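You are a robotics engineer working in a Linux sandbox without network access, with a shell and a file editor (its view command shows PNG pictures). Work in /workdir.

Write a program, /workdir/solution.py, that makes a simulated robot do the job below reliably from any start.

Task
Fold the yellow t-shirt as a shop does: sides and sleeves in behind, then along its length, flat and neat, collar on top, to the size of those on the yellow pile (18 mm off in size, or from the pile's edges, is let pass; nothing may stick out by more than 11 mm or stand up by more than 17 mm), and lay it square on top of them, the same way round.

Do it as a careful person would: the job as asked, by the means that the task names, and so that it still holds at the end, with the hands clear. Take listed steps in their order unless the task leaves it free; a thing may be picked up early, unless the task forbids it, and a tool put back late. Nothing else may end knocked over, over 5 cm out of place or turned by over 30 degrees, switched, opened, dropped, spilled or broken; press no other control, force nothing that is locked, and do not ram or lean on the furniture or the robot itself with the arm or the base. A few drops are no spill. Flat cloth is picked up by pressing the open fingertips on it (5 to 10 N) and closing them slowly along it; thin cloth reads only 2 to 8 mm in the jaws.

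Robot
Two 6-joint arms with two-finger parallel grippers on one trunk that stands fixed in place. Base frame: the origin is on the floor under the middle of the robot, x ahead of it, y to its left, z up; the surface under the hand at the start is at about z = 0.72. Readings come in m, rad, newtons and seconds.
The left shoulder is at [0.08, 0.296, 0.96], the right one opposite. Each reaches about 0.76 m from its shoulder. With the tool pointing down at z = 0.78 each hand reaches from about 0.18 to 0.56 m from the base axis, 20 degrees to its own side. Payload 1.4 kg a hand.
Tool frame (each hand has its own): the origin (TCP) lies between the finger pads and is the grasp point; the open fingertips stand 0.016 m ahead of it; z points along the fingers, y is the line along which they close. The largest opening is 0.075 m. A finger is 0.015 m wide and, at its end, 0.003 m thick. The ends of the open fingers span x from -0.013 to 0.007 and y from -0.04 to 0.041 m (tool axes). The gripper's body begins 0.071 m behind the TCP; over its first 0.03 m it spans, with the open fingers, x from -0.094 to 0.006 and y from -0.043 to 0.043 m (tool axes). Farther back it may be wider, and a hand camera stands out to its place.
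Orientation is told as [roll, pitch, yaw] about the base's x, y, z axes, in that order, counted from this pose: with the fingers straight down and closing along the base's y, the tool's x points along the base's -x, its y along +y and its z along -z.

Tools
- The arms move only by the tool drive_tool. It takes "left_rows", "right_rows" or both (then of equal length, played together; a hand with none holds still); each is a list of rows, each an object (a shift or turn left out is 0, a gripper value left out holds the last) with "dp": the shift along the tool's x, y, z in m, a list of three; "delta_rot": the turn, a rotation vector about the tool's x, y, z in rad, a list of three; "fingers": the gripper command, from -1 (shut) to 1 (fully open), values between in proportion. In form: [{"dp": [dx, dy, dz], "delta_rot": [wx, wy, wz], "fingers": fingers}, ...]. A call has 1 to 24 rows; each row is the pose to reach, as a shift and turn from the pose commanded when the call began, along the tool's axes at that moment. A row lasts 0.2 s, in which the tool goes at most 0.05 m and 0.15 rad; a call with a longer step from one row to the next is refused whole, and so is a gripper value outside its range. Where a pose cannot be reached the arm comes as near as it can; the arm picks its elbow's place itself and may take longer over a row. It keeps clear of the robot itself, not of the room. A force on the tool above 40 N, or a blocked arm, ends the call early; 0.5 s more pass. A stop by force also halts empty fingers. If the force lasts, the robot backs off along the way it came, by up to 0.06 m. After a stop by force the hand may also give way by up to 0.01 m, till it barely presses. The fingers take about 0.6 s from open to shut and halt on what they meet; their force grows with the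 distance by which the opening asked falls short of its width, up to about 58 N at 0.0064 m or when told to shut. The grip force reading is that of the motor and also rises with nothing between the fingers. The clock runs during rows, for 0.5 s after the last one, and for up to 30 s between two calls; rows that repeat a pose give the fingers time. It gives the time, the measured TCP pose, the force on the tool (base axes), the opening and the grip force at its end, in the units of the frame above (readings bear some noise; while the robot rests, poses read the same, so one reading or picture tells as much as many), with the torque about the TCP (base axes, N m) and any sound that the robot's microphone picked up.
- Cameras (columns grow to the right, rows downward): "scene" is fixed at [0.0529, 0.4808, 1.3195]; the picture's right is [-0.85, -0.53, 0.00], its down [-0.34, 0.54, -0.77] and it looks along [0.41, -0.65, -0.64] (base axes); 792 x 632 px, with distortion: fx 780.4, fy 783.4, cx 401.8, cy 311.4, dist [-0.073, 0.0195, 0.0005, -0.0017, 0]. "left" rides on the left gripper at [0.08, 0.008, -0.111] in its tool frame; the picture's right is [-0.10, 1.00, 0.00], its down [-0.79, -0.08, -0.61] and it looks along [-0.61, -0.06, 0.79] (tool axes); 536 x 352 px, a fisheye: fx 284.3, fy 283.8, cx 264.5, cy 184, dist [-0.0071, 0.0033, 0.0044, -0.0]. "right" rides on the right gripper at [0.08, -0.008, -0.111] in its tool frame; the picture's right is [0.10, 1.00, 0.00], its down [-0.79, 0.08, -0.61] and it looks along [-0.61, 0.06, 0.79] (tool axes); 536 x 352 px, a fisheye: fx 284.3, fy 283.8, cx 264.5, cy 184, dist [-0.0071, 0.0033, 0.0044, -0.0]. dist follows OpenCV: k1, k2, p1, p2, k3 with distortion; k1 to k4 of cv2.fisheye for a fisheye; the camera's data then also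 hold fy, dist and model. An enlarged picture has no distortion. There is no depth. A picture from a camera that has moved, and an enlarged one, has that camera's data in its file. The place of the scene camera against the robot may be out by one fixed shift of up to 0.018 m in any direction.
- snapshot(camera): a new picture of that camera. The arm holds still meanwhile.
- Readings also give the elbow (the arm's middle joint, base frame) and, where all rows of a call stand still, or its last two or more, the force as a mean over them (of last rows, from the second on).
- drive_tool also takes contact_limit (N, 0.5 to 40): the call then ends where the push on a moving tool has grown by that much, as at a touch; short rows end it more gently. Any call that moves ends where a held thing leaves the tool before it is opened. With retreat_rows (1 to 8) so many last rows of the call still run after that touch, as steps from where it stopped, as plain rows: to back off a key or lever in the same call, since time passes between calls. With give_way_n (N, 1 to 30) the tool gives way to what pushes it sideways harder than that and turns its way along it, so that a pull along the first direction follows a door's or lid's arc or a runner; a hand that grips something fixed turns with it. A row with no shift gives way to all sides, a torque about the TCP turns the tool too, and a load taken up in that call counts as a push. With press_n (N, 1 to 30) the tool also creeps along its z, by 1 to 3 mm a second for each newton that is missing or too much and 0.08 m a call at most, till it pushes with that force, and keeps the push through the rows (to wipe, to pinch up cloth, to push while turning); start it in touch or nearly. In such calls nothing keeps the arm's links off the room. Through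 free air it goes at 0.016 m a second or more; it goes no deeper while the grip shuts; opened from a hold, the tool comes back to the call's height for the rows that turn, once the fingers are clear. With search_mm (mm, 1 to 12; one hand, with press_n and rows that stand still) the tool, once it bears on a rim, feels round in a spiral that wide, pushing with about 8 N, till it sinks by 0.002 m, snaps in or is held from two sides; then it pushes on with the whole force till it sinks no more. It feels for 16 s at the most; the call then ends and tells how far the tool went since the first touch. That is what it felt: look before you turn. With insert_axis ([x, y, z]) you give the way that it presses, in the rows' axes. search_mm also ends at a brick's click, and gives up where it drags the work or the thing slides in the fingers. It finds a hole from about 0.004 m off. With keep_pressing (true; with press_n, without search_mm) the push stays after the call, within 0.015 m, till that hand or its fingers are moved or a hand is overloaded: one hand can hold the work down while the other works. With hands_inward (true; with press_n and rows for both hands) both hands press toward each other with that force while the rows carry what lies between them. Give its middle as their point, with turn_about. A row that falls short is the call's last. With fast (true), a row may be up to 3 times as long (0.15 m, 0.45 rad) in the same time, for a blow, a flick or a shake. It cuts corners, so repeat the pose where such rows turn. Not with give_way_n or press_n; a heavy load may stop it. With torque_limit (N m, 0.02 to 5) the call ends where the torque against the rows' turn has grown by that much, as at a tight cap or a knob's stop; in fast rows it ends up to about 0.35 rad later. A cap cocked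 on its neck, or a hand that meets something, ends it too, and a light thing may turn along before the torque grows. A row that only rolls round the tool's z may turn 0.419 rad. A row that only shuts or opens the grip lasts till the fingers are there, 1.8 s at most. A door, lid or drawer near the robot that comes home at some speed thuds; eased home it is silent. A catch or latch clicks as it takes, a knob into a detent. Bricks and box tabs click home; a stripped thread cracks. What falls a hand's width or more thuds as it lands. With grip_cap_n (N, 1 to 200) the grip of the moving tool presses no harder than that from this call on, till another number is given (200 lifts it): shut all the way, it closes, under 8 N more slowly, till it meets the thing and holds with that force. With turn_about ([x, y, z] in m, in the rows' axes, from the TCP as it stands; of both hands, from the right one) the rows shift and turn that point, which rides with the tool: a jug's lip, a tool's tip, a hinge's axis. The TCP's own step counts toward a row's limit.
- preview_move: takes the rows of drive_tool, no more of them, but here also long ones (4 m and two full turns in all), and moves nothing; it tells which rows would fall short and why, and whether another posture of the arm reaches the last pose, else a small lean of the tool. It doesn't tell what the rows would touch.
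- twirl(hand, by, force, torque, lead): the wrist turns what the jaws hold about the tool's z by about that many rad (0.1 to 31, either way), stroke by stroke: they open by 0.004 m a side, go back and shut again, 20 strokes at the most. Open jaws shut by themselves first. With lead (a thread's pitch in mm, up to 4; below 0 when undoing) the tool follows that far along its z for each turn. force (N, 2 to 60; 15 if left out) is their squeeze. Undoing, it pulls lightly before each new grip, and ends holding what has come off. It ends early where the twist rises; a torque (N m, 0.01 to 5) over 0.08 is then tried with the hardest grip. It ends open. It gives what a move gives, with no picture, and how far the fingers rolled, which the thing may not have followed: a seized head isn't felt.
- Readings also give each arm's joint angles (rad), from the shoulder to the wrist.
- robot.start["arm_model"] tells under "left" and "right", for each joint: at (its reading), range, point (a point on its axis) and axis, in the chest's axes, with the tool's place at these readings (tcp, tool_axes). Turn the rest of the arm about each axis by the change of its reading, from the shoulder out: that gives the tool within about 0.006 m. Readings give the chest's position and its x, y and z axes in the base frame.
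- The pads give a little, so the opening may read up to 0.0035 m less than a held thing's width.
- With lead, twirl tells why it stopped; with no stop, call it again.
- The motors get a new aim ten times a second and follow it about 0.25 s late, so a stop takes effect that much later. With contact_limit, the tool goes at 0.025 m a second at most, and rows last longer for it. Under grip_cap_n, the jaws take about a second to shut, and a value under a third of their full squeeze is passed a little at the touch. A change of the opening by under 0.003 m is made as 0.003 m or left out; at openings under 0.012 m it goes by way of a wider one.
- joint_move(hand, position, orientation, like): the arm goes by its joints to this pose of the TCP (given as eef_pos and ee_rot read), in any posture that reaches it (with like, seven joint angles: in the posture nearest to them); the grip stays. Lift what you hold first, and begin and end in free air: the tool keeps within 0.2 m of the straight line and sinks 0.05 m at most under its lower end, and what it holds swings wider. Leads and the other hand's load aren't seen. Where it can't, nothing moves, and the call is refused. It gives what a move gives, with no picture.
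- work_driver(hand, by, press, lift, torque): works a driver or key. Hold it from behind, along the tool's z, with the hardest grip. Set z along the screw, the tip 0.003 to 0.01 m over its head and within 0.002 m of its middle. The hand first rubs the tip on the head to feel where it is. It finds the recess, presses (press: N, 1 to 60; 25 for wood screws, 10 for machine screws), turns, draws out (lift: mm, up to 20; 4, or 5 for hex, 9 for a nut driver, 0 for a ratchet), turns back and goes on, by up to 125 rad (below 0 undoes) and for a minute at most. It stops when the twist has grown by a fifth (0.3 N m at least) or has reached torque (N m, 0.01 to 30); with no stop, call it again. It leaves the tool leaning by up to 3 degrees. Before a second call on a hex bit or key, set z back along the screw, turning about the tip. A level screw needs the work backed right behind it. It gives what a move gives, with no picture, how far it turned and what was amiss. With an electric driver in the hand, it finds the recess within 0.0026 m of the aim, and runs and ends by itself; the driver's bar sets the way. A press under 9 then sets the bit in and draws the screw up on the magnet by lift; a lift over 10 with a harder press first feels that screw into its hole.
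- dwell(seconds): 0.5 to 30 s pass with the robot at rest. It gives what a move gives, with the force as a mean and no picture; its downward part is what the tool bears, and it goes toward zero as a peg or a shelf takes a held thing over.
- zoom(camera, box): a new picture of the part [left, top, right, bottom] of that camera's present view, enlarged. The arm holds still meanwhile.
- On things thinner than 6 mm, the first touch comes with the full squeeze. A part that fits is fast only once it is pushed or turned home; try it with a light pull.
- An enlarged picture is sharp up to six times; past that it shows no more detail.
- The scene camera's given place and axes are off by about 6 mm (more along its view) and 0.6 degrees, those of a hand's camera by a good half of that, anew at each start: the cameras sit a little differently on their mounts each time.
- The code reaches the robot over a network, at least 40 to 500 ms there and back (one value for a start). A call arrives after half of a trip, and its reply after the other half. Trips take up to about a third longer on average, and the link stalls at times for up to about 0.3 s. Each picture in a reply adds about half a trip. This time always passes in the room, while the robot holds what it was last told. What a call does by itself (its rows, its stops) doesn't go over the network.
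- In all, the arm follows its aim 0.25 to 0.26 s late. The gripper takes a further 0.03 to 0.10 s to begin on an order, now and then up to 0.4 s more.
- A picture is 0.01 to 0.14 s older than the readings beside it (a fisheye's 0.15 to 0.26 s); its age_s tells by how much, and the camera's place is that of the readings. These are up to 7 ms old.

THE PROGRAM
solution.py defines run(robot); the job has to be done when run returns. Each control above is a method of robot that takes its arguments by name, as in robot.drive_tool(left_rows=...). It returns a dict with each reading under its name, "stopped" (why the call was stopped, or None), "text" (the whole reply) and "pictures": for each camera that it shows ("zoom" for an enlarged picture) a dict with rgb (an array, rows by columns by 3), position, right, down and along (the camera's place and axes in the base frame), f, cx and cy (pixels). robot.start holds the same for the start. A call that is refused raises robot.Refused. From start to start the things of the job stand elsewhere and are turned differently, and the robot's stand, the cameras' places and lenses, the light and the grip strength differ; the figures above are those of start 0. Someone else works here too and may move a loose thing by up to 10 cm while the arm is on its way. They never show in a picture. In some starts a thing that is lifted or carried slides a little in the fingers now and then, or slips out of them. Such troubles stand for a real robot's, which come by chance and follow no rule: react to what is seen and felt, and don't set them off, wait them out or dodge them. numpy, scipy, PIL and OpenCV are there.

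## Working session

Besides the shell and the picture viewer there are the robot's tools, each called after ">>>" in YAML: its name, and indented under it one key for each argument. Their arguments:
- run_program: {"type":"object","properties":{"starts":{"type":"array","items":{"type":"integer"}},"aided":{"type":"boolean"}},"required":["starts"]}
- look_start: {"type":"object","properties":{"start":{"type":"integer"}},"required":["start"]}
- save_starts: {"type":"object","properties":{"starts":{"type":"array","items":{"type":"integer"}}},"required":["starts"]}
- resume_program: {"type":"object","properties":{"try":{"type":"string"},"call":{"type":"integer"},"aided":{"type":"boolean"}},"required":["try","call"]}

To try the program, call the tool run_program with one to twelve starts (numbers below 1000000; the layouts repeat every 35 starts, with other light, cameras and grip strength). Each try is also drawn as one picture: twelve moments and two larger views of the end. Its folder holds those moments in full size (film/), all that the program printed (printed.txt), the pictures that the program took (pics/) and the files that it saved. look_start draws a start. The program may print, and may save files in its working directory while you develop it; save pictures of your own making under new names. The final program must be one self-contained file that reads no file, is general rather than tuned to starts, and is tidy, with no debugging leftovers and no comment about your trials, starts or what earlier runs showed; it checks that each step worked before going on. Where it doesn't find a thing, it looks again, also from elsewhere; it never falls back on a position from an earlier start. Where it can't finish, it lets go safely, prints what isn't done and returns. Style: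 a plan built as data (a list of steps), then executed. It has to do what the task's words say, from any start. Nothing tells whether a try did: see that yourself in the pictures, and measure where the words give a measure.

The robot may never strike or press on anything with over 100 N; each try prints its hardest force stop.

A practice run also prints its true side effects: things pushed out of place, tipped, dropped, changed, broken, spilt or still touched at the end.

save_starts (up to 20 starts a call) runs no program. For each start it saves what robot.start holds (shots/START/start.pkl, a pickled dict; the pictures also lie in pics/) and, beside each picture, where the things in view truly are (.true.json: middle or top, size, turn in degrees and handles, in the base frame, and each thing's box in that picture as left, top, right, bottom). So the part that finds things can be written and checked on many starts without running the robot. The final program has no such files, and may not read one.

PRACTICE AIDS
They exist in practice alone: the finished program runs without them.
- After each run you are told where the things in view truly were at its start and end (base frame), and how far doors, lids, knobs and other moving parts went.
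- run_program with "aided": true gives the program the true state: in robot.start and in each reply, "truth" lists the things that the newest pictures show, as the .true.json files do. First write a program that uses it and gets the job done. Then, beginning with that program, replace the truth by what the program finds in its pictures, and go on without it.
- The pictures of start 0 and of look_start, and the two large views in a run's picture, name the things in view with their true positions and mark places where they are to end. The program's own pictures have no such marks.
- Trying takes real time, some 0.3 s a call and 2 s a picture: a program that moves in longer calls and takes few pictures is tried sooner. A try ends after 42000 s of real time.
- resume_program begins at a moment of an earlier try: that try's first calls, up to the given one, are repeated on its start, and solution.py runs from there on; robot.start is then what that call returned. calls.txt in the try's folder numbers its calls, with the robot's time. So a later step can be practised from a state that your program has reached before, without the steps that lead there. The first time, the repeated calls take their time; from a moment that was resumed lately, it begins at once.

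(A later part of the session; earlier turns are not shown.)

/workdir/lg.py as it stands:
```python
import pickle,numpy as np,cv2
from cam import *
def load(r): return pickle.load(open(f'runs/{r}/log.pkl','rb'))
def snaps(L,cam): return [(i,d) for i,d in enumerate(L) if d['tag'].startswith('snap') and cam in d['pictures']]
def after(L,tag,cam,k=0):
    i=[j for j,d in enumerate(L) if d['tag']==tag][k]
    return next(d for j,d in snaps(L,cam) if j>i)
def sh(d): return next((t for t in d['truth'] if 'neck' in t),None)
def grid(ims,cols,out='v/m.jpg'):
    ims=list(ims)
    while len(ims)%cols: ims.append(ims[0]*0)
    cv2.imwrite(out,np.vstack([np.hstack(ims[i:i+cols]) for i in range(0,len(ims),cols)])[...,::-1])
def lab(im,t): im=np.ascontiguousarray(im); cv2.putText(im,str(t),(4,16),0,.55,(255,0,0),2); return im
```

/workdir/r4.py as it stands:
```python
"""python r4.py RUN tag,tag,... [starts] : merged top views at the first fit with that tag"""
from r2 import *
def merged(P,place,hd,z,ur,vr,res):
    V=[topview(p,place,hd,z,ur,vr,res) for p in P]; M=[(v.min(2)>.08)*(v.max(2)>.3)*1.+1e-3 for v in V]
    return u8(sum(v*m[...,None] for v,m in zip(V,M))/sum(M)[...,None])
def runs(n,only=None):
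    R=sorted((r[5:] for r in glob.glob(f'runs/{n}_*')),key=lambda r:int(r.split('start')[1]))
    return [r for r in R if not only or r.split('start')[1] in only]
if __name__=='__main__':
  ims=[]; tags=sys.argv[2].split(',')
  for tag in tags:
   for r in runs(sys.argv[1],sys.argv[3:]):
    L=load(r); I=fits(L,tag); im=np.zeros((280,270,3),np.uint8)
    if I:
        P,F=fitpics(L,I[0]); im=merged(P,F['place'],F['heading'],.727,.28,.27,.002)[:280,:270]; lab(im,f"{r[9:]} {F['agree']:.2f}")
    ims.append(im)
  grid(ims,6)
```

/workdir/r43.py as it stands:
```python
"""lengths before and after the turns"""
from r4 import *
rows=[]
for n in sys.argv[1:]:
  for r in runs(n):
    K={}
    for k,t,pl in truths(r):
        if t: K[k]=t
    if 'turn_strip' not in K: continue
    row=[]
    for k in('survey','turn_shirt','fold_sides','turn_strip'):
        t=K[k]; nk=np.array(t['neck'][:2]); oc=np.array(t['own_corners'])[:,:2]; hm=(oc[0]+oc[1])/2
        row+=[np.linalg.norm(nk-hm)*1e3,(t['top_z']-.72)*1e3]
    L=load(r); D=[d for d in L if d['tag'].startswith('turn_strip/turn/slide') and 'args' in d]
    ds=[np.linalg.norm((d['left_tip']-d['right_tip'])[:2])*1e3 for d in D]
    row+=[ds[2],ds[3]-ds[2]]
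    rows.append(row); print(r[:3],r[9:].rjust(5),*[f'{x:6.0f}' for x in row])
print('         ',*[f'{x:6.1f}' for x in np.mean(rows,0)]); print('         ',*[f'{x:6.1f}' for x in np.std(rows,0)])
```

>>> run_program:
  starts: [1049,1066,1107,1290,1440,1463,1474,1502,1519,1523,1543,1566]
  aided: true

```text
start 1049: the program ran to its end; ended at 203 s after 107 calls; force stops 0; side effects: none; picture: runs/040_start1049/film.png
truly, at the start (base frame, m): yellow t-shirt middle [0.439, 0.097, 0.722], its own corners (two of the hem, then the upper outer ends) [[0.173, 0.27, 0.722], [0.187, -0.095, 0.723], [0.576, -0.172, 0.723], [0.555, 0.376, 0.723]], the middle of its top edge [0.663, 0.106, 0.722], 100% lying open; folded yellow t-shirt middle [0.316, -0.333, 0.772], turned -96.0 degrees; folded yellow t-shirt middle [0.325, -0.34, 0.751], turned -95.0 degrees; folded yellow t-shirt middle [0.319, -0.336, 0.73], turned -98.0 degrees; red tape gun middle [0.364, 0.514, 0.749], turned 10.0 degrees
truly, at the end (base frame, m): yellow t-shirt middle [0.324, -0.332, 0.796], its own corners (two of the hem, then the upper outer ends) [[0.434, -0.298, 0.784], [0.408, -0.41, 0.789], [0.375, -0.384, 0.799], [0.356, -0.385, 0.806]], the middle of its top edge [0.444, -0.355, 0.784], 29% lying open; folded yellow t-shirt middle [0.335, -0.338, 0.772], turned -105.0 degrees; folded yellow t-shirt middle [0.343, -0.349, 0.751], turned -104.0 degrees; folded yellow t-shirt middle [0.339, -0.339, 0.73], turned -106.0 degrees; red tape gun middle [0.364, 0.514, 0.749], turned 10.0 degrees
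truly, parts that move: brown carton right top flap turns from 90 (shut) to 0 (open) degrees: -0 at the start, -0 to -0 on the way, -0 at the end; brown carton right wall turns from 90 (shut) to 0 (open) degrees: 2 at the start, 2 to 2 on the way, 2 at the end

start 1066: the program ran to its end; ended at 174 s after 101 calls; force stops 0; side effects: none; picture: runs/040_start1066/film.png
truly, at the start (base frame, m): yellow t-shirt middle [0.458, 0.095, 0.722], its own corners (two of the hem, then the upper outer ends) [[0.199, 0.278, 0.722], [0.198, -0.087, 0.723], [0.584, -0.18, 0.722], [0.585, 0.369, 0.723]], the middle of its top edge [0.682, 0.094, 0.722], 100% lying open; folded yellow t-shirt middle [0.355, -0.312, 0.772], turned -74.0 degrees; folded yellow t-shirt middle [0.367, -0.307, 0.751], turned -73.0 degrees; red tape gun middle [0.364, 0.564, 0.749], turned 10.0 degrees; folded yellow t-shirt middle [0.36, -0.303, 0.73], turned -75.0 degrees
truly, at the end (base frame, m): yellow t-shirt middle [0.363, -0.315, 0.794], its own corners (two of the hem, then the upper outer ends) [[0.437, -0.264, 0.789], [0.455, -0.357, 0.786], [0.434, -0.285, 0.783], [0.43, -0.337, 0.797]], the middle of its top edge [0.496, -0.304, 0.78], 30% lying open; folded yellow t-shirt middle [0.371, -0.301, 0.772], turned -82.0 degrees; folded yellow t-shirt middle [0.383, -0.296, 0.751], turned -81.0 degrees; folded yellow t-shirt middle [0.377, -0.293, 0.73], turned -84.0 degrees; red tape gun middle [0.364, 0.564, 0.749], turned 10.0 degrees

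start 1107: the program ran to its end; ended at 176 s after 101 calls; force stops 0; side effects: none; picture: runs/040_start1107/film.png
truly, at the start (base frame, m): yellow t-shirt middle [0.483, 0.021, 0.722], its own corners (two of the hem, then the upper outer ends) [[0.237, 0.222, 0.722], [0.211, -0.142, 0.723], [0.589, -0.262, 0.723], [0.63, 0.285, 0.723]], the middle of its top edge [0.706, 0.005, 0.722], 100% lying open; folded yellow t-shirt middle [0.315, -0.384, 0.772], turned -100.0 degrees; folded yellow t-shirt middle [0.323, -0.394, 0.751], turned -99.0 degrees; folded yellow t-shirt middle [0.318, -0.389, 0.73], turned -101.0 degrees; red tape gun middle [0.364, 0.464, 0.749], turned 10.0 degrees
truly, at the end (base frame, m): yellow t-shirt middle [0.329, -0.38, 0.794], its own corners (two of the hem, then the upper outer ends) [[0.41, -0.364, 0.79], [0.399, -0.424, 0.798], [0.402, -0.388, 0.791], [0.397, -0.406, 0.805]], the middle of its top edge [0.456, -0.416, 0.779], 32% lying open; folded yellow t-shirt middle [0.337, -0.378, 0.772], turned -103.0 degrees; folded yellow t-shirt middle [0.346, -0.391, 0.751], turned -102.0 degrees; folded yellow t-shirt middle [0.341, -0.383, 0.73], turned -104.0 degrees; red tape gun middle [0.364, 0.464, 0.749], turned 10.0 degrees
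truly, parts that move: brown carton right top flap turns from 90 (shut) to 0 (open) degrees: -0 at the start, -0 to -0 on the way, -0 at the end

start 1290: the program ran to its end; ended at 185 s after 101 calls; force stops 0; side effects: none; picture: runs/040_start1290/film.png
truly, at the start (base frame, m): yellow t-shirt middle [0.475, -0.042, 0.722], its own corners (two of the hem, then the upper outer ends) [[0.227, 0.157, 0.722], [0.204, -0.207, 0.723], [0.584, -0.324, 0.723], [0.619, 0.224, 0.723]], the middle of its top edge [0.699, -0.056, 0.722], 100% lying open; folded yellow t-shirt middle [0.396, -0.445, 0.772], turned -106.0 degrees; folded yellow t-shirt middle [0.404, -0.456, 0.751], turned -105.0 degrees; red tape gun middle [0.414, 0.414, 0.749], turned 10.0 degrees; folded yellow t-shirt middle [0.4, -0.447, 0.73], turned -107.0 degrees
truly, at the end (base frame, m): yellow t-shirt middle [0.397, -0.447, 0.794], its own corners (two of the hem, then the upper outer ends) [[0.497, -0.416, 0.795], [0.467, -0.494, 0.797], [0.471, -0.44, 0.791], [0.435, -0.486, 0.807]], the middle of its top edge [0.525, -0.456, 0.783], 31% lying open; folded yellow t-shirt middle [0.406, -0.446, 0.772], turned -97.0 degrees; folded yellow t-shirt middle [0.415, -0.454, 0.751], turned -96.0 degrees; red tape gun middle [0.414, 0.414, 0.749], turned 10.0 degrees; folded yellow t-shirt middle [0.41, -0.451, 0.73], turned -98.0 degrees; brown carton right bottom flap middle [0.308, 0.645, 0.724], turned to -0.0 degrees (shut 90.0, open 0.0); brown carton right wall middle [0.39, 0.645, 0.724], turned to 2.0 degrees (shut 90.0, open 0.0)
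truly, parts that move: brown carton right top flap turns from 90 (shut) to 0 (open) degrees: -0 at the start, -0 to -0 on the way, -0 at the end; brown carton right wall turns from 90 (shut) to 0 (open) degrees: 2 at the start, 2 to 2 on the way, 2 at the end; brown carton right bottom flap turns from 90 (shut) to 0 (open) degrees: -0 at the start, -0 to -0 on the way, -0 at the end; brown carton back wall turns from 90 (shut) to 0 (open) degrees: 178 at the start, 178 to 178 on the way, 178 at the end

start 1440: the program ran to its end; ended at 183 s after 101 calls; force stops 0; side effects: none; picture: runs/040_start1440/film.png
truly, at the start (base frame, m): yellow t-shirt middle [0.42, -0.006, 0.722], its own corners (two of the hem, then the upper outer ends) [[0.163, 0.18, 0.722], [0.158, -0.185, 0.723], [0.543, -0.282, 0.723], [0.551, 0.266, 0.723]], the middle of its top edge [0.644, -0.01, 0.722], 100% lying open; folded yellow t-shirt middle [0.328, -0.399, 0.772], turned -76.0 degrees; folded yellow t-shirt middle [0.34, -0.393, 0.751], turned -75.0 degrees; folded yellow t-shirt middle [0.333, -0.389, 0.73], turned -78.0 degrees; red tape gun middle [0.364, 0.464, 0.749], turned 10.0 degrees
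truly, at the end (base frame, m): yellow t-shirt middle [0.343, -0.393, 0.795], its own corners (two of the hem, then the upper outer ends) [[0.437, -0.328, 0.787], [0.433, -0.433, 0.785], [0.415, -0.388, 0.79], [0.399, -0.415, 0.809]], the middle of its top edge [0.466, -0.375, 0.781], 30% lying open; folded yellow t-shirt middle [0.347, -0.396, 0.772], turned -87.0 degrees; folded yellow t-shirt middle [0.36, -0.394, 0.751], turned -86.0 degrees; folded yellow t-shirt middle [0.352, -0.392, 0.73], turned -89.0 degrees; red tape gun middle [0.364, 0.464, 0.749], turned 10.0 degrees

start 1463: the program ran to its end; ended at 191 s after 101 calls; force stops 0; side effects: none; picture: runs/040_start1463/film.png
truly, at the start (base frame, m): yellow t-shirt middle [0.487, 0.04, 0.722], its own corners (two of the hem, then the upper outer ends) [[0.252, 0.253, 0.722], [0.206, -0.109, 0.723], [0.578, -0.248, 0.723], [0.647, 0.296, 0.723]], the middle of its top edge [0.709, 0.011, 0.722], 100% lying open; folded yellow t-shirt middle [0.314, -0.41, 0.772], turned -96.0 degrees; folded yellow t-shirt middle [0.322, -0.417, 0.751], turned -95.0 degrees; folded yellow t-shirt middle [0.317, -0.413, 0.73], turned -97.0 degrees; red tape gun middle [0.364, 0.464, 0.749], turned 10.0 degrees
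truly, at the end (base frame, m): yellow t-shirt middle [0.309, -0.411, 0.796], its own corners (two of the hem, then the upper outer ends) [[0.373, -0.381, 0.786], [0.397, -0.446, 0.788], [0.363, -0.417, 0.804], [0.353, -0.462, 0.804]], the middle of its top edge [0.44, -0.437, 0.782], 31% lying open; folded yellow t-shirt middle [0.321, -0.409, 0.772], turned -98.0 degrees; folded yellow t-shirt middle [0.33, -0.418, 0.751], turned -97.0 degrees; folded yellow t-shirt middle [0.325, -0.411, 0.73], turned -98.0 degrees; red tape gun middle [0.364, 0.464, 0.749], turned 10.0 degrees

start 1474: the program ran to its end; ended at 174 s after 101 calls; force stops 0; side effects: none; picture: runs/040_start1474/film.png
truly, at the start (base frame, m): yellow t-shirt middle [0.434, 0.064, 0.722], its own corners (two of the hem, then the upper outer ends) [[0.173, 0.245, 0.722], [0.175, -0.12, 0.723], [0.562, -0.21, 0.723], [0.559, 0.339, 0.723]], the middle of its top edge [0.658, 0.065, 0.722], 100% lying open; folded yellow t-shirt middle [0.31, -0.403, 0.772], turned -90.0 degrees; folded yellow t-shirt middle [0.321, -0.404, 0.751], turned -89.0 degrees; folded yellow t-shirt middle [0.313, -0.4, 0.73], turned -92.0 degrees; red tape gun middle [0.364, 0.464, 0.749], turned 10.0 degrees
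truly, at the end (base frame, m): yellow t-shirt middle [0.326, -0.389, 0.796], its own corners (two of the hem, then the upper outer ends) [[0.414, -0.362, 0.795], [0.405, -0.426, 0.797], [0.397, -0.402, 0.796], [0.387, -0.399, 0.812]], the middle of its top edge [0.446, -0.416, 0.784], 31% lying open; folded yellow t-shirt middle [0.333, -0.394, 0.772], turned -101.0 degrees; folded yellow t-shirt middle [0.341, -0.407, 0.751], turned -100.0 degrees; folded yellow t-shirt middle [0.337, -0.4, 0.73], turned -101.0 degrees; red tape gun middle [0.364, 0.464, 0.749], turned 10.0 degrees
truly, parts that move: brown carton right top flap turns from 90 (shut) to 0 (open) degrees: -0 at the start, -0 to -0 on the way, -0 at the end; brown carton right wall turns from 90 (shut) to 0 (open) degrees: 2 at the start, 2 to 2 on the way, 2 at the end

start 1502: the program ran to its end; ended at 177 s after 101 calls; force stops 0; side effects: none; picture: runs/040_start1502/film.png
truly, at the start (base frame, m): yellow t-shirt middle [0.45, 0.039, 0.722], its own corners (two of the hem, then the upper outer ends) [[0.172, 0.192, 0.722], [0.212, -0.171, 0.723], [0.606, -0.22, 0.723], [0.546, 0.325, 0.723]], the middle of its top edge [0.673, 0.063, 0.722], 100% lying open; folded yellow t-shirt middle [0.321, -0.368, 0.772], turned -97.0 degrees; folded yellow t-shirt middle [0.33, -0.375, 0.751], turned -96.0 degrees; folded yellow t-shirt middle [0.325, -0.371, 0.73], turned -98.0 degrees; red tape gun middle [0.364, 0.464, 0.749], turned 10.0 degrees
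truly, at the end (base frame, m): yellow t-shirt middle [0.345, -0.366, 0.795], its own corners (two of the hem, then the upper outer ends) [[0.408, -0.349, 0.793], [0.404, -0.43, 0.795], [0.409, -0.394, 0.795], [0.402, -0.379, 0.798]], the middle of its top edge [0.469, -0.384, 0.782], 31% lying open; folded yellow t-shirt middle [0.349, -0.366, 0.772], turned -104.0 degrees; folded yellow t-shirt middle [0.358, -0.378, 0.751], turned -103.0 degrees; folded yellow t-shirt middle [0.354, -0.367, 0.73], turned -104.0 degrees; red tape gun middle [0.364, 0.464, 0.749], turned 10.0 degrees
truly, parts that move: brown carton right top flap turns from 90 (shut) to 0 (open) degrees: -0 at the start, -0 to -0 on the way, -0 at the end; brown carton right wall turns from 90 (shut) to 0 (open) degrees: 2 at the start, 2 to 2 on the way, 2 at the end

start 1519: the program ran to its end; ended at 206 s after 119 calls; force stops 0; side effects: none; picture: runs/040_start1519/film.png
truly, at the start (base frame, m): yellow t-shirt middle [0.466, 0.065, 0.722], its own corners (two of the hem, then the upper outer ends) [[0.199, 0.237, 0.722], [0.214, -0.128, 0.723], [0.604, -0.204, 0.723], [0.581, 0.345, 0.723]], the middle of its top edge [0.69, 0.074, 0.722], 100% lying open; folded yellow t-shirt middle [0.336, -0.34, 0.772], turned -92.0 degrees; folded yellow t-shirt middle [0.346, -0.342, 0.751], turned -91.0 degrees; folded yellow t-shirt middle [0.339, -0.339, 0.73], turned -93.0 degrees; red tape gun middle [0.364, 0.514, 0.749], turned 10.0 degrees
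truly, at the end (base frame, m): yellow t-shirt middle [0.343, -0.346, 0.794], its own corners (two of the hem, then the upper outer ends) [[0.434, -0.326, 0.794], [0.438, -0.417, 0.788], [0.408, -0.358, 0.79], [0.383, -0.386, 0.802]], the middle of its top edge [0.464, -0.368, 0.784], 30% lying open; folded yellow t-shirt middle [0.355, -0.343, 0.772], turned -97.0 degrees; folded yellow t-shirt middle [0.364, -0.351, 0.751], turned -96.0 degrees; folded yellow t-shirt middle [0.359, -0.347, 0.73], turned -99.0 degrees; red tape gun middle [0.364, 0.514, 0.749], turned 10.0 degrees
truly, parts that move: brown carton right top flap turns from 90 (shut) to 0 (open) degrees: -0 at the start, -0 to -0 on the way, -0 at the end

start 1523: the program ran to its end; ended at 182 s after 101 calls; force stops 0; side effects: none; picture: runs/040_start1523/film.png
truly, at the start (base frame, m): yellow t-shirt middle [0.468, 0.053, 0.722], its own corners (two of the hem, then the upper outer ends) [[0.215, 0.244, 0.722], [0.202, -0.121, 0.723], [0.586, -0.226, 0.723], [0.604, 0.322, 0.723]], the middle of its top edge [0.692, 0.045, 0.722], 100% lying open; folded yellow t-shirt middle [0.326, -0.405, 0.772], turned -94.0 degrees; folded yellow t-shirt middle [0.335, -0.409, 0.751], turned -93.0 degrees; folded yellow t-shirt middle [0.329, -0.406, 0.73], turned -96.0 degrees
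truly, at the end (base frame, m): yellow t-shirt middle [0.345, -0.407, 0.795], its own corners (two of the hem, then the upper outer ends) [[0.419, -0.391, 0.792], [0.435, -0.459, 0.801], [0.415, -0.421, 0.803], [0.397, -0.446, 0.801]], the middle of its top edge [0.473, -0.417, 0.78], 30% lying open; folded yellow t-shirt middle [0.348, -0.415, 0.772], turned -100.0 degrees; folded yellow t-shirt middle [0.357, -0.426, 0.741], turned -99.0 degrees; folded yellow t-shirt middle [0.352, -0.351, 0.73], turned -85.0 degrees; red tape gun middle [0.364, 0.464, 0.749], turned 10.0 degrees
truly, parts that move: brown carton right top flap turns from 90 (shut) to 0 (open) degrees: -0 at the start, -0 to -0 on the way, -0 at the end

start 1543: the program ran to its end; ended at 209 s after 107 calls; force stops 0; side effects: none; picture: runs/040_start1543/film.png
truly, at the start (base frame, m): yellow t-shirt middle [0.506, -0.073, 0.722], its own corners (two of the hem, then the upper outer ends) [[0.275, 0.144, 0.722], [0.223, -0.217, 0.723], [0.593, -0.363, 0.723], [0.67, 0.18, 0.723]], the middle of its top edge [0.728, -0.105, 0.722], 100% lying open; red tape gun middle [0.414, 0.364, 0.749], turned 10.0 degrees; folded yellow t-shirt middle [0.475, -0.548, 0.772], turned -88.0 degrees; folded yellow t-shirt middle [0.488, -0.547, 0.751], turned -87.0 degrees; folded yellow t-shirt middle [0.479, -0.544, 0.73], turned -90.0 degrees
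truly, at the end (base frame, m): yellow t-shirt middle [0.492, -0.547, 0.795], its own corners (two of the hem, then the upper outer ends) [[0.552, -0.47, 0.787], [0.601, -0.579, 0.787], [0.558, -0.532, 0.792], [0.55, -0.572, 0.795]], the middle of its top edge [0.623, -0.546, 0.78], 30% lying open; folded yellow t-shirt middle [0.498, -0.541, 0.772], turned -82.0 degrees; red tape gun middle [0.414, 0.364, 0.749], turned 10.0 degrees; folded yellow t-shirt middle [0.511, -0.536, 0.751], turned -81.0 degrees; folded yellow t-shirt middle [0.502, -0.52, 0.73], turned -87.0 degrees
truly, parts that move: brown carton right top flap turns from 90 (shut) to 0 (open) degrees: -0 at the start, -0 to -0 on the way, -0 at the end; brown carton right wall turns from 90 (shut) to 0 (open) degrees: 2 at the start, 2 to 2 on the way, 2 at the end; brown carton right bottom flap turns from 90 (shut) to 0 (open) degrees: -0 at the start, -0 to -0 on the way, -0 at the end; brown carton back bottom flap turns from 90 (shut) to 0 (open) degrees: 0 at the start, 0 to 0 on the way, 0 at the end; brown carton back wall turns from 90 (shut) to 0 (open) degrees: 178 at the start, 178 to 178 on the way, 178 at the end; brown carton back top flap turns from 90 (shut) to 0 (open) degrees: 0 at the start, 0 to 0 on the way, 0 at the end

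start 1566: the program ran to its end; ended at 190 s after 101 calls; force stops 0; side effects: none; picture: runs/040_start1566/film.png
truly, at the start (base frame, m): yellow t-shirt middle [0.481, 0.152, 0.722], its own corners (two of the hem, then the upper outer ends) [[0.219, 0.331, 0.722], [0.224, -0.034, 0.723], [0.612, -0.121, 0.723], [0.604, 0.428, 0.723]], the middle of its top edge [0.705, 0.155, 0.722], 100% lying open; folded yellow t-shirt middle [0.482, -0.344, 0.772], turned -86.0 degrees; folded yellow t-shirt middle [0.495, -0.34, 0.751], turned -85.0 degrees; folded yellow t-shirt middle [0.489, -0.338, 0.73], turned -88.0 degrees; red tape gun middle [0.414, 0.564, 0.749], turned 10.0 degrees
truly, at the end (base frame, m): yellow t-shirt middle [0.483, -0.333, 0.795], its own corners (two of the hem, then the upper outer ends) [[0.558, -0.286, 0.794], [0.592, -0.375, 0.789], [0.543, -0.333, 0.792], [0.549, -0.324, 0.802]], the middle of its top edge [0.602, -0.313, 0.781], 31% lying open; folded yellow t-shirt middle [0.484, -0.332, 0.772], turned -80.0 degrees; folded yellow t-shirt middle [0.496, -0.327, 0.751], turned -79.0 degrees; folded yellow t-shirt middle [0.488, -0.317, 0.73], turned -81.0 degrees; red tape gun middle [0.414, 0.564, 0.749], turned 10.0 degrees
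truly, parts that move: brown carton right top flap turns from 90 (shut) to 0 (open) degrees: -0 at the start, -0 to -0 on the way, -0 at the end
```

```bash
cd /workdir; python r13.py 040 1523 1543 1566 1519 | cut -c1-150; python r43.py 040; python r7.py 040 | grep -v strip | cut -c1-220
```

```text
1519 home [0.339, -0.339] -3.0
    fit ON_PILE [-2. -4.] -2.1 true [ 386. -213.] -8.0 stack [[5.0, -2.0], [-4.0, 4.0]]
     102 /move/follow tip in pile [ 16. 151.  15.] aim yaw 6 F [-5.3, -4.5, 2.1] h -8.0
     103 _pile/follow tip in pile [55. 27.  8.] aim yaw -12 F [2.5, 2.0, -1.6] h -8.0
    fit ON_PILE [ 2. -0.] 1.9 true [ 374. -276.] -24.0 stack [[7.0, -7.0], [-2.0, -4.0]]
     108 /move/follow tip in pile [-15. 147.  14.] aim yaw 6 F [-3.6, -1.7, 2.1] h -24.0
     109 _pile/follow tip in pile [-4. 65. 10.] aim yaw 6 F [-1.2, 0.5, -1.0] h -24.0
    fit ON_PILE [-4.  0.] 2.0 true [ 362. -317.] -22.0 stack [[7.0, -7.0], [-2.0, -2.0]]
     114 /move/follow tip in pile [-59. 143.  13.] aim yaw 7 F [-2.1, -1.3, 1.3] h -22.0
     115 _pile/follow tip in pile [-66.  65.  13.] aim yaw 17 F [-0.1, 0.9, -2.0] h -22.0
    fit ON_PILE [-8.  7.] 1.9 true [ 359. -347.] -9.0 stack [[6.0, -3.0], [-5.0, 3.0]]
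1523 home [0.329, -0.406] -6.0
    fit ON_PILE [-3.  2.] 4.0 true [ 407. -204.] -2.0 stack [[7.0, -3.0], [-3.0, -1.0]]
     90 /move/follow tip in pile [  7. 140.  14.] aim yaw 3 F [-5.0, -4.6, 2.6] h -2.0
     91 _pile/follow tip in pile [ 38. -57.  15.] aim yaw -33 F [3.0, 2.7, 4.3] h -2.0
    fit ON_PILE [-25. -80.] -17.7 true [ 397. -270.] -23.0 stack [[3.0, -63.0], [-4.0, -62.0]]
     96 /move/follow tip in pile [-30.  71.  16.] aim yaw -13 F [-0.9, 0.1, 4.7] h -23.0
     97 _pile/follow tip in pile [-82. -69.  15.] aim yaw 14 F [5.6, 10.7, 23.6] h -23.0
    fit ON_PILE [-41. -80.] -17.8 true [ 352. -351.] 5.0 stack [[-2.0, -75.0], [-10.0, -63.0]]
1543 home [0.479, -0.544] 0.0
    fit ON_PILE [ -2. -14.] -5.6 true [ 439. -200.] 4.0 stack [[7.0, -3.0], [-6.0, -7.0]]
     90 /move/follow tip in pile [-22. 137.  12.] aim yaw 5 F [-0.5, 0.4, 1.2] h 4.0
     91 _pile/follow tip in pile [ -1. -68.  16.] aim yaw -4 F [2.0, 2.9, 2.4] h 4.0
    fit ON_PILE [-20.  -9.] 3.3 true [ 443. -358.] -9.0 stack [[7.0, -8.0], [-3.0, -6.0]]
     96 /move/follow tip in pile [-70. 134.  14.] aim yaw 8 F [-0.9, -0.1, 0.9] h -9.0
     97 _pile/follow tip in pile [-65.   7.  16.] aim yaw 23 F [0.2, 6.6, 11.4] h -9.0
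    fit ON_PILE [-35. -20.] 3.6 true [ 464. -397.] 10.0 stack [[8.0, -19.0], [-5.0, -21.0]]
     102 /move/follow tip in pile [-40. 125.  13.] aim yaw 8 F [-2.3, -0.9, 2.9] h 10.0
     103 _pile/follow tip in pile [ -6. -46.  17.] aim yaw -5 F [-3.2, 4.4, 6.1] h 10.0
    fit ON_PILE [-36. -20.] 3.1 true [ 502. -520.] 3.0 stack [[8.0, -16.0], [-5.0, -21.0]]
1566 home [0.489, -0.338] 2.0
    fit ON_PILE [-20. -11.] -0.3 true [ 450. -200.] 5.0 stack [[6.0, -4.0], [-8.0, -6.0]]
     90 /move/follow tip in pile [-61. 138.  12.] aim yaw 6 F [0.5, 0.6, 1.5] h 5.0
     91 _pile/follow tip in pile [-61.  23.  15.] aim yaw 13 F [0.1, 5.8, 6.6] h 5.0
    fit ON_PILE [-39. -13.] 0.7 true [ 464. -253.] 13.0 stack [[7.0, -10.0], [-6.0, -13.0]]
     96 /move/follow tip in pile [-37. 134.  14.] aim yaw 5 F [0.2, -0.3, 0.4] h 13.0
     97 _pile/follow tip in pile [-17.  21.  15.] aim yaw -2 F [-2.7, 2.8, 6.6] h 13.0
    fit ON_PILE [-47. -13.] 0.4 true [ 488. -317.] 9.0 stack [[6.0, -11.0], [-6.0, -14.0]]
040  1049    483      8    479      7    480     20    480     19    249     11
040  1066    484      8    468     11    476     23    473     27    251     -7
040  1107    483      8    469      7    479     25    474     20    248      4
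040  1290    484      8    479      8    478     25    477     20    254     10
040  1440    484      8    480      7    478     23    476     24    250     10
040  1463    484      8    477      7    479     22    475     19    251      7
040  1474    484      8    479      7    476     21    474     21    247     15
040  1502    484      8    480      7    478     25    475     22    252      7
040  1519    484      8    478      7    479     22    474     22    248      4
040  1523    484      8    464     20    478     26    472     21    252     13
040  1543    484      8    471     20    475     26    472     22    248     15
040  1566    484      8    474      7    478     27    476     18    252      7
           483.7    8.0  474.8    9.6  477.8   23.8  474.7   21.3  250.2    8.0
             0.3    0.0    5.3    4.8    1.2    2.1    2.1    2.3    2.0    5.8
1049 [('fold_onto_pile/pinch/pinch/press/move',), ('fold_onto_pile/follow',)] jaws [(6.7, 5.3)] []
    laid  (-117  -98) ( 113  -91) (  96  114) (-125   97) own (  83   64   2) (  89  -49   7) (  51  -33  17) (  32  -39  24) ( 110   13   2) 0.817 W 195 205 mid 0 11 pile [3, 10] -8
1066 [('fold_onto_pile/pinch/pinch/press/move',), ('fold_onto_pile/follow',)] jaws [(6.3, 6.3)] []
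    laid  (-131  -87) (  96 -138) ( 120   86) (-115   84) own (  70   27   7) (  77  -67   4) (  65    7   1) (  54  -44  15) ( 124  -19  -3) 0.819 W 171 224 mid -1 -25 pile [4, 9] -3
1107 [('fold_onto_pile/pinch/pinch/press/move',), ('fold_onto_pile/follow',)] jaws [(6.4, 5.9)] []
    laid  (-126  -93) ( 101 -130) ( 113  109) (-121   95) own (  67   30   8) (  69  -31  16) (  64    4   9) (  64  -14  23) ( 124  -11  -2) 0.814 W 189 239 mid 1 -10 pile [3, 8] -5
1290 [('fold_onto_pile/pinch/pinch/press/move',), ('fold_onto_pile/follow',)] jaws [(7.1, 5.0)] []
    laid  (-122  -99) ( 103 -123) ( 106  113) (-123   95) own (  86   41  13) (  66  -39  15) (  64   13   9) (  33  -36  25) ( 119    5   1) 0.814 W 195 237 mid -1 -5 pile [3, 9] -3
1440 [('fold_onto_pile/pinch/pinch/press/move',), ('fold_onto_pile/follow',)] jaws [(6.1, 6.5)] []
    laid  (-110  -93) ( 111 -108) ( 103  121) (-118   96) own (  93   62   5) (  84  -41   4) (  68    5   9) (  51  -22  27) ( 120   15  -1) 0.815 W 190 229 mid 1 6 pile [2, 9] -2
1463 [('fold_onto_pile/pinch/pinch/press/move',), ('fold_onto_pile/follow',)] jaws [(6.2, 6.4)] []
    laid  (-116 -112) ( 105 -123) ( 118   97) (-113  105) own (  48   34   5) (  80  -26   6) (  42   -2  22) (  39  -47  22) ( 122  -11   0) 0.82 W 218 221 mid -3 -12 pile [3, 9] -5
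1474 [('fold_onto_pile/pinch/pinch/press/move',), ('fold_onto_pile/follow',)] jaws [(5.9, 5.3)] []
    laid  (-116  -93) ( 109 -116) ( 108  111) (-116  110) own (  72   47  13) (  77  -16  15) (  64    4  14) (  53    5  30) ( 115    1   2) 0.821 W 203 228 mid 8 -2 pile [3, 9] -4
1502 [('fold_onto_pile/pinch/pinch/press/move',), ('fold_onto_pile/follow',)] jaws [(7.0, 5.3)] []
    laid  (-102 -110) ( 118 -107) ( 111  115) (-117  109) own (  51   32  10) (  69  -48  14) (  63  -11  13) (  54    0  16) ( 119   11   1) 0.819 W 219 223 mid 0 3 pile [3, 9] -4
1519 [('fold_onto_pile/pinch/pinch/press/move',), ('fold_onto_pile/follow',)] jaws [(6.9, 6.2)] ['the pile is not within reach of both hands']
    laid  (-126  -85) (  98 -124) ( 110  100) (-116  103) own (  75   26  12) (  91  -64   6) (  54   -8   8) (  32  -39  20) ( 110  -12   2) 0.812 W 189 224 mid 8 -12 pile [3, 8] -6
1523 [('fold_onto_pile/pinch/pinch/press/move',), ('fold_onto_pile/follow',)] jaws [(6.9, 6.3)] []
    laid  ( -95 -107) ( 127  -87) ( 102  127) (-125  105) own (  64   35  11) (  92  -27  21) (  65    6  22) (  52  -22  20) ( 121   19  -2) 0.821 W 213 215 mid 0 20 pile [2, 10] -1
1543 [('fold_onto_pile/pinch/pinch/press/move',), ('fold_onto_pile/follow',)] jaws [(5.8, 6.5)] []
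    laid  (-122  -87) (  91 -134) ( 122   84) (-107  102) own (  62   61   5) (  97  -52   5) (  60    0  10) (  47  -38  13) ( 122  -21  -2) 0.817 W 190 218 mid 7 -24 pile [6, 13] 6
1566 [('fold_onto_pile/pinch/pinch/press/move',), ('fold_onto_pile/follow',)] jaws [(6.2, 6.4)] []
    laid  (-112 -105) ( 114 -113) ( 105  120) (-110  109) own (  80   33  12) ( 100  -59   7) (  58  -10  11) (  66   -2  21) ( 119    0  -1) 0.816 W 214 234 mid 1 3 pile [7, 13] 6
```

View /workdir/v/m.jpg

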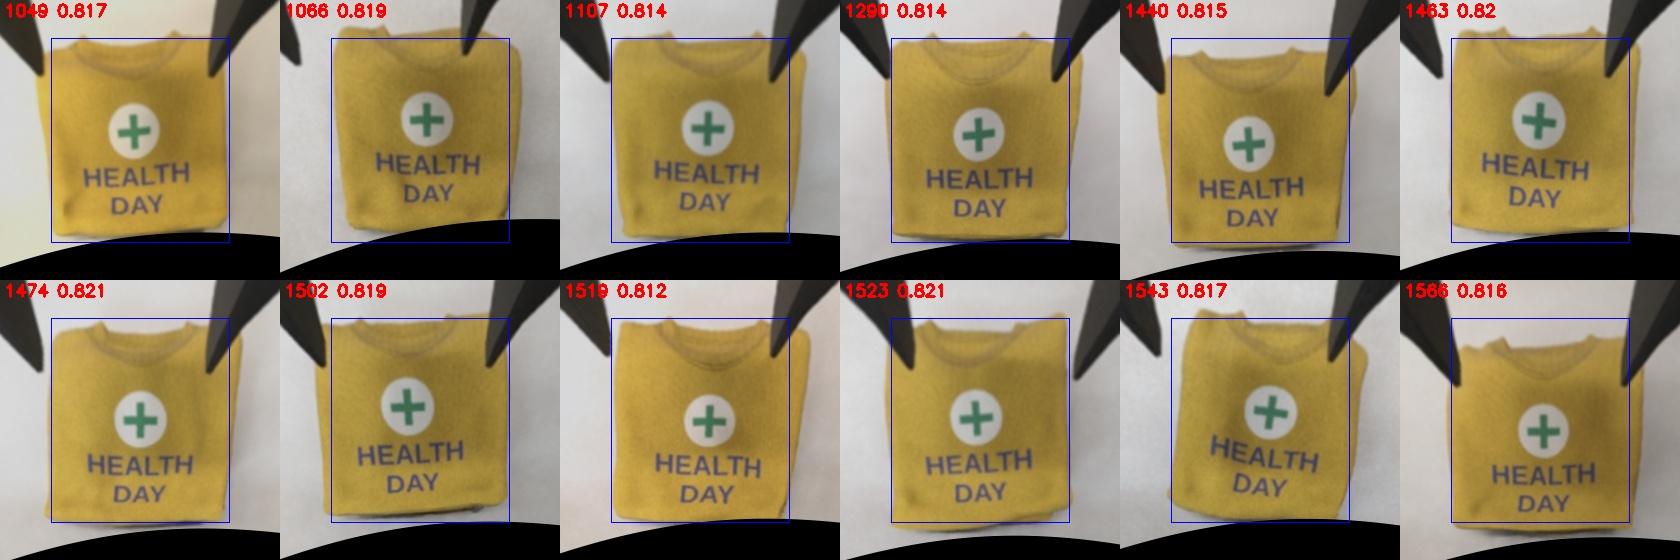

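```bash
cd /workdir; cat off.py; cat > r44.py <<'E'
from r4 import *
ims=[]
for r in runs('040',sys.argv[1:]):
    L=load(r)
    for d in L:
        if d.get('after')=='fold_onto_pile/follow' and 'scene' not in d['pictures']:
            h=next(iter(d['pictures'])); ims.append(lab(np.ascontiguousarray(d['pictures'][h]['rgb']),f"{r[9:]} {h}"))
    d=next(d for d in L if d.get('mark')=='fold_onto_pile'); ims.append(cv2.copyMakeBorder(cv2.resize(d['pictures']['scene']['rgb'],(441,352),interpolation=cv2.INTER_AREA),0,0,0,95,0))
grid(ims,3)
E
python r44.py 1066 1523 1543 1474
```

```text
"""offline helpers: run the program's own vision on logged pictures"""
import pickle,numpy as np,cv2,glob,time
from lg import load,snaps,after,sh,grid,lab
exec("".join(open(f"/workdir/src/{f}.py").read() for f in("a_geom","b_vision","c_shapes")))
np.set_printoptions(precision=1,suppress=True,linewidth=200)
def arms(L): return {h:Arm(h,L[0]) for h in HANDS}
def pic(A,d,h=None):
    h=h or next(iter(d['pictures'])); A[h].read(d); return Picture(d['pictures'][h],A[h])
def pics(A,L,tag,k=0,hands=HANDS):
    i=[j for j,d in enumerate(L) if d['tag']==tag][k]+1; out=[]
    while i<len(L) and L[i]['tag'].startswith('snap'):
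        if next(iter(L[i]['pictures'])) in hands: out.append(pic(A,L[i])); out[-1].truth=L[i].get('truth')
        i+=1
    return out
def tshirt(P):
    t=next(x for p in P for x in p.truth if 'neck' in x); return t
def flat_truth(t):
    c=np.array(t['own_corners'])[:,:2]; o=(c[0]+c[1])/2; hd=bearing(np.array(t['neck'][:2])-o); return Thing(SHIRT,o-unit(hd)*HEM,hd)
def pile_truth(P):
    t=max((x for p in P for x in p.truth if x['name'].startswith('folded')),key=lambda x:x['centre'][2]); return np.array(t['centre'][:2]),t['yaw']+90
def calibrate(A,L,truth=False):
    P=pics(A,L,'look',0)+pics(A,L,'look',1)
    g=flat_truth(tshirt(P)) if truth else search(P,SHIRT,(.3,.65,-.2,.3),np.arange(-30,31,5))
    t=fit(P,g,1e-4 if truth else .05,ERROR_SPREAD,(.06,.045,.03,.018,.01,.008))
    for h in HANDS: A[h].usual_error=A[h].error=np.mean([p.error for p in P if p.arm.hand==h],0)
    return t,g,P
def draw(p,t,txt=''):
    im=np.ascontiguousarray(np.clip(p.image*215,0,255).astype(np.uint8)); X,N=t.outline(); ok,uv,_=p.edges(X,N,.008)
    for q,k in zip(p.pixels(X),ok): cv2.circle(im,tuple(int(x) for x in np.clip(q,-999,999)),2,(0,0,255) if k else (255,0,0),-1)
    return lab(im,txt)
def topview(p,place,hd,z,ur=.17,vr=.17,res=.001):
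    U,V=np.meshgrid(np.arange(ur,-ur,-res),np.arange(vr,-vr,-res),indexing='ij'); X=np.dstack([place+U[...,None]*unit(hd)+V[...,None]*unit(hd+90),U*0+z])
    return cv2.remap(p.image,p.pixels(X).astype(np.float32),None,cv2.INTER_LINEAR)
RUNS=[r[5:] for r in sorted(glob.glob('runs/013_*')+glob.glob('runs/010_*'))]
```

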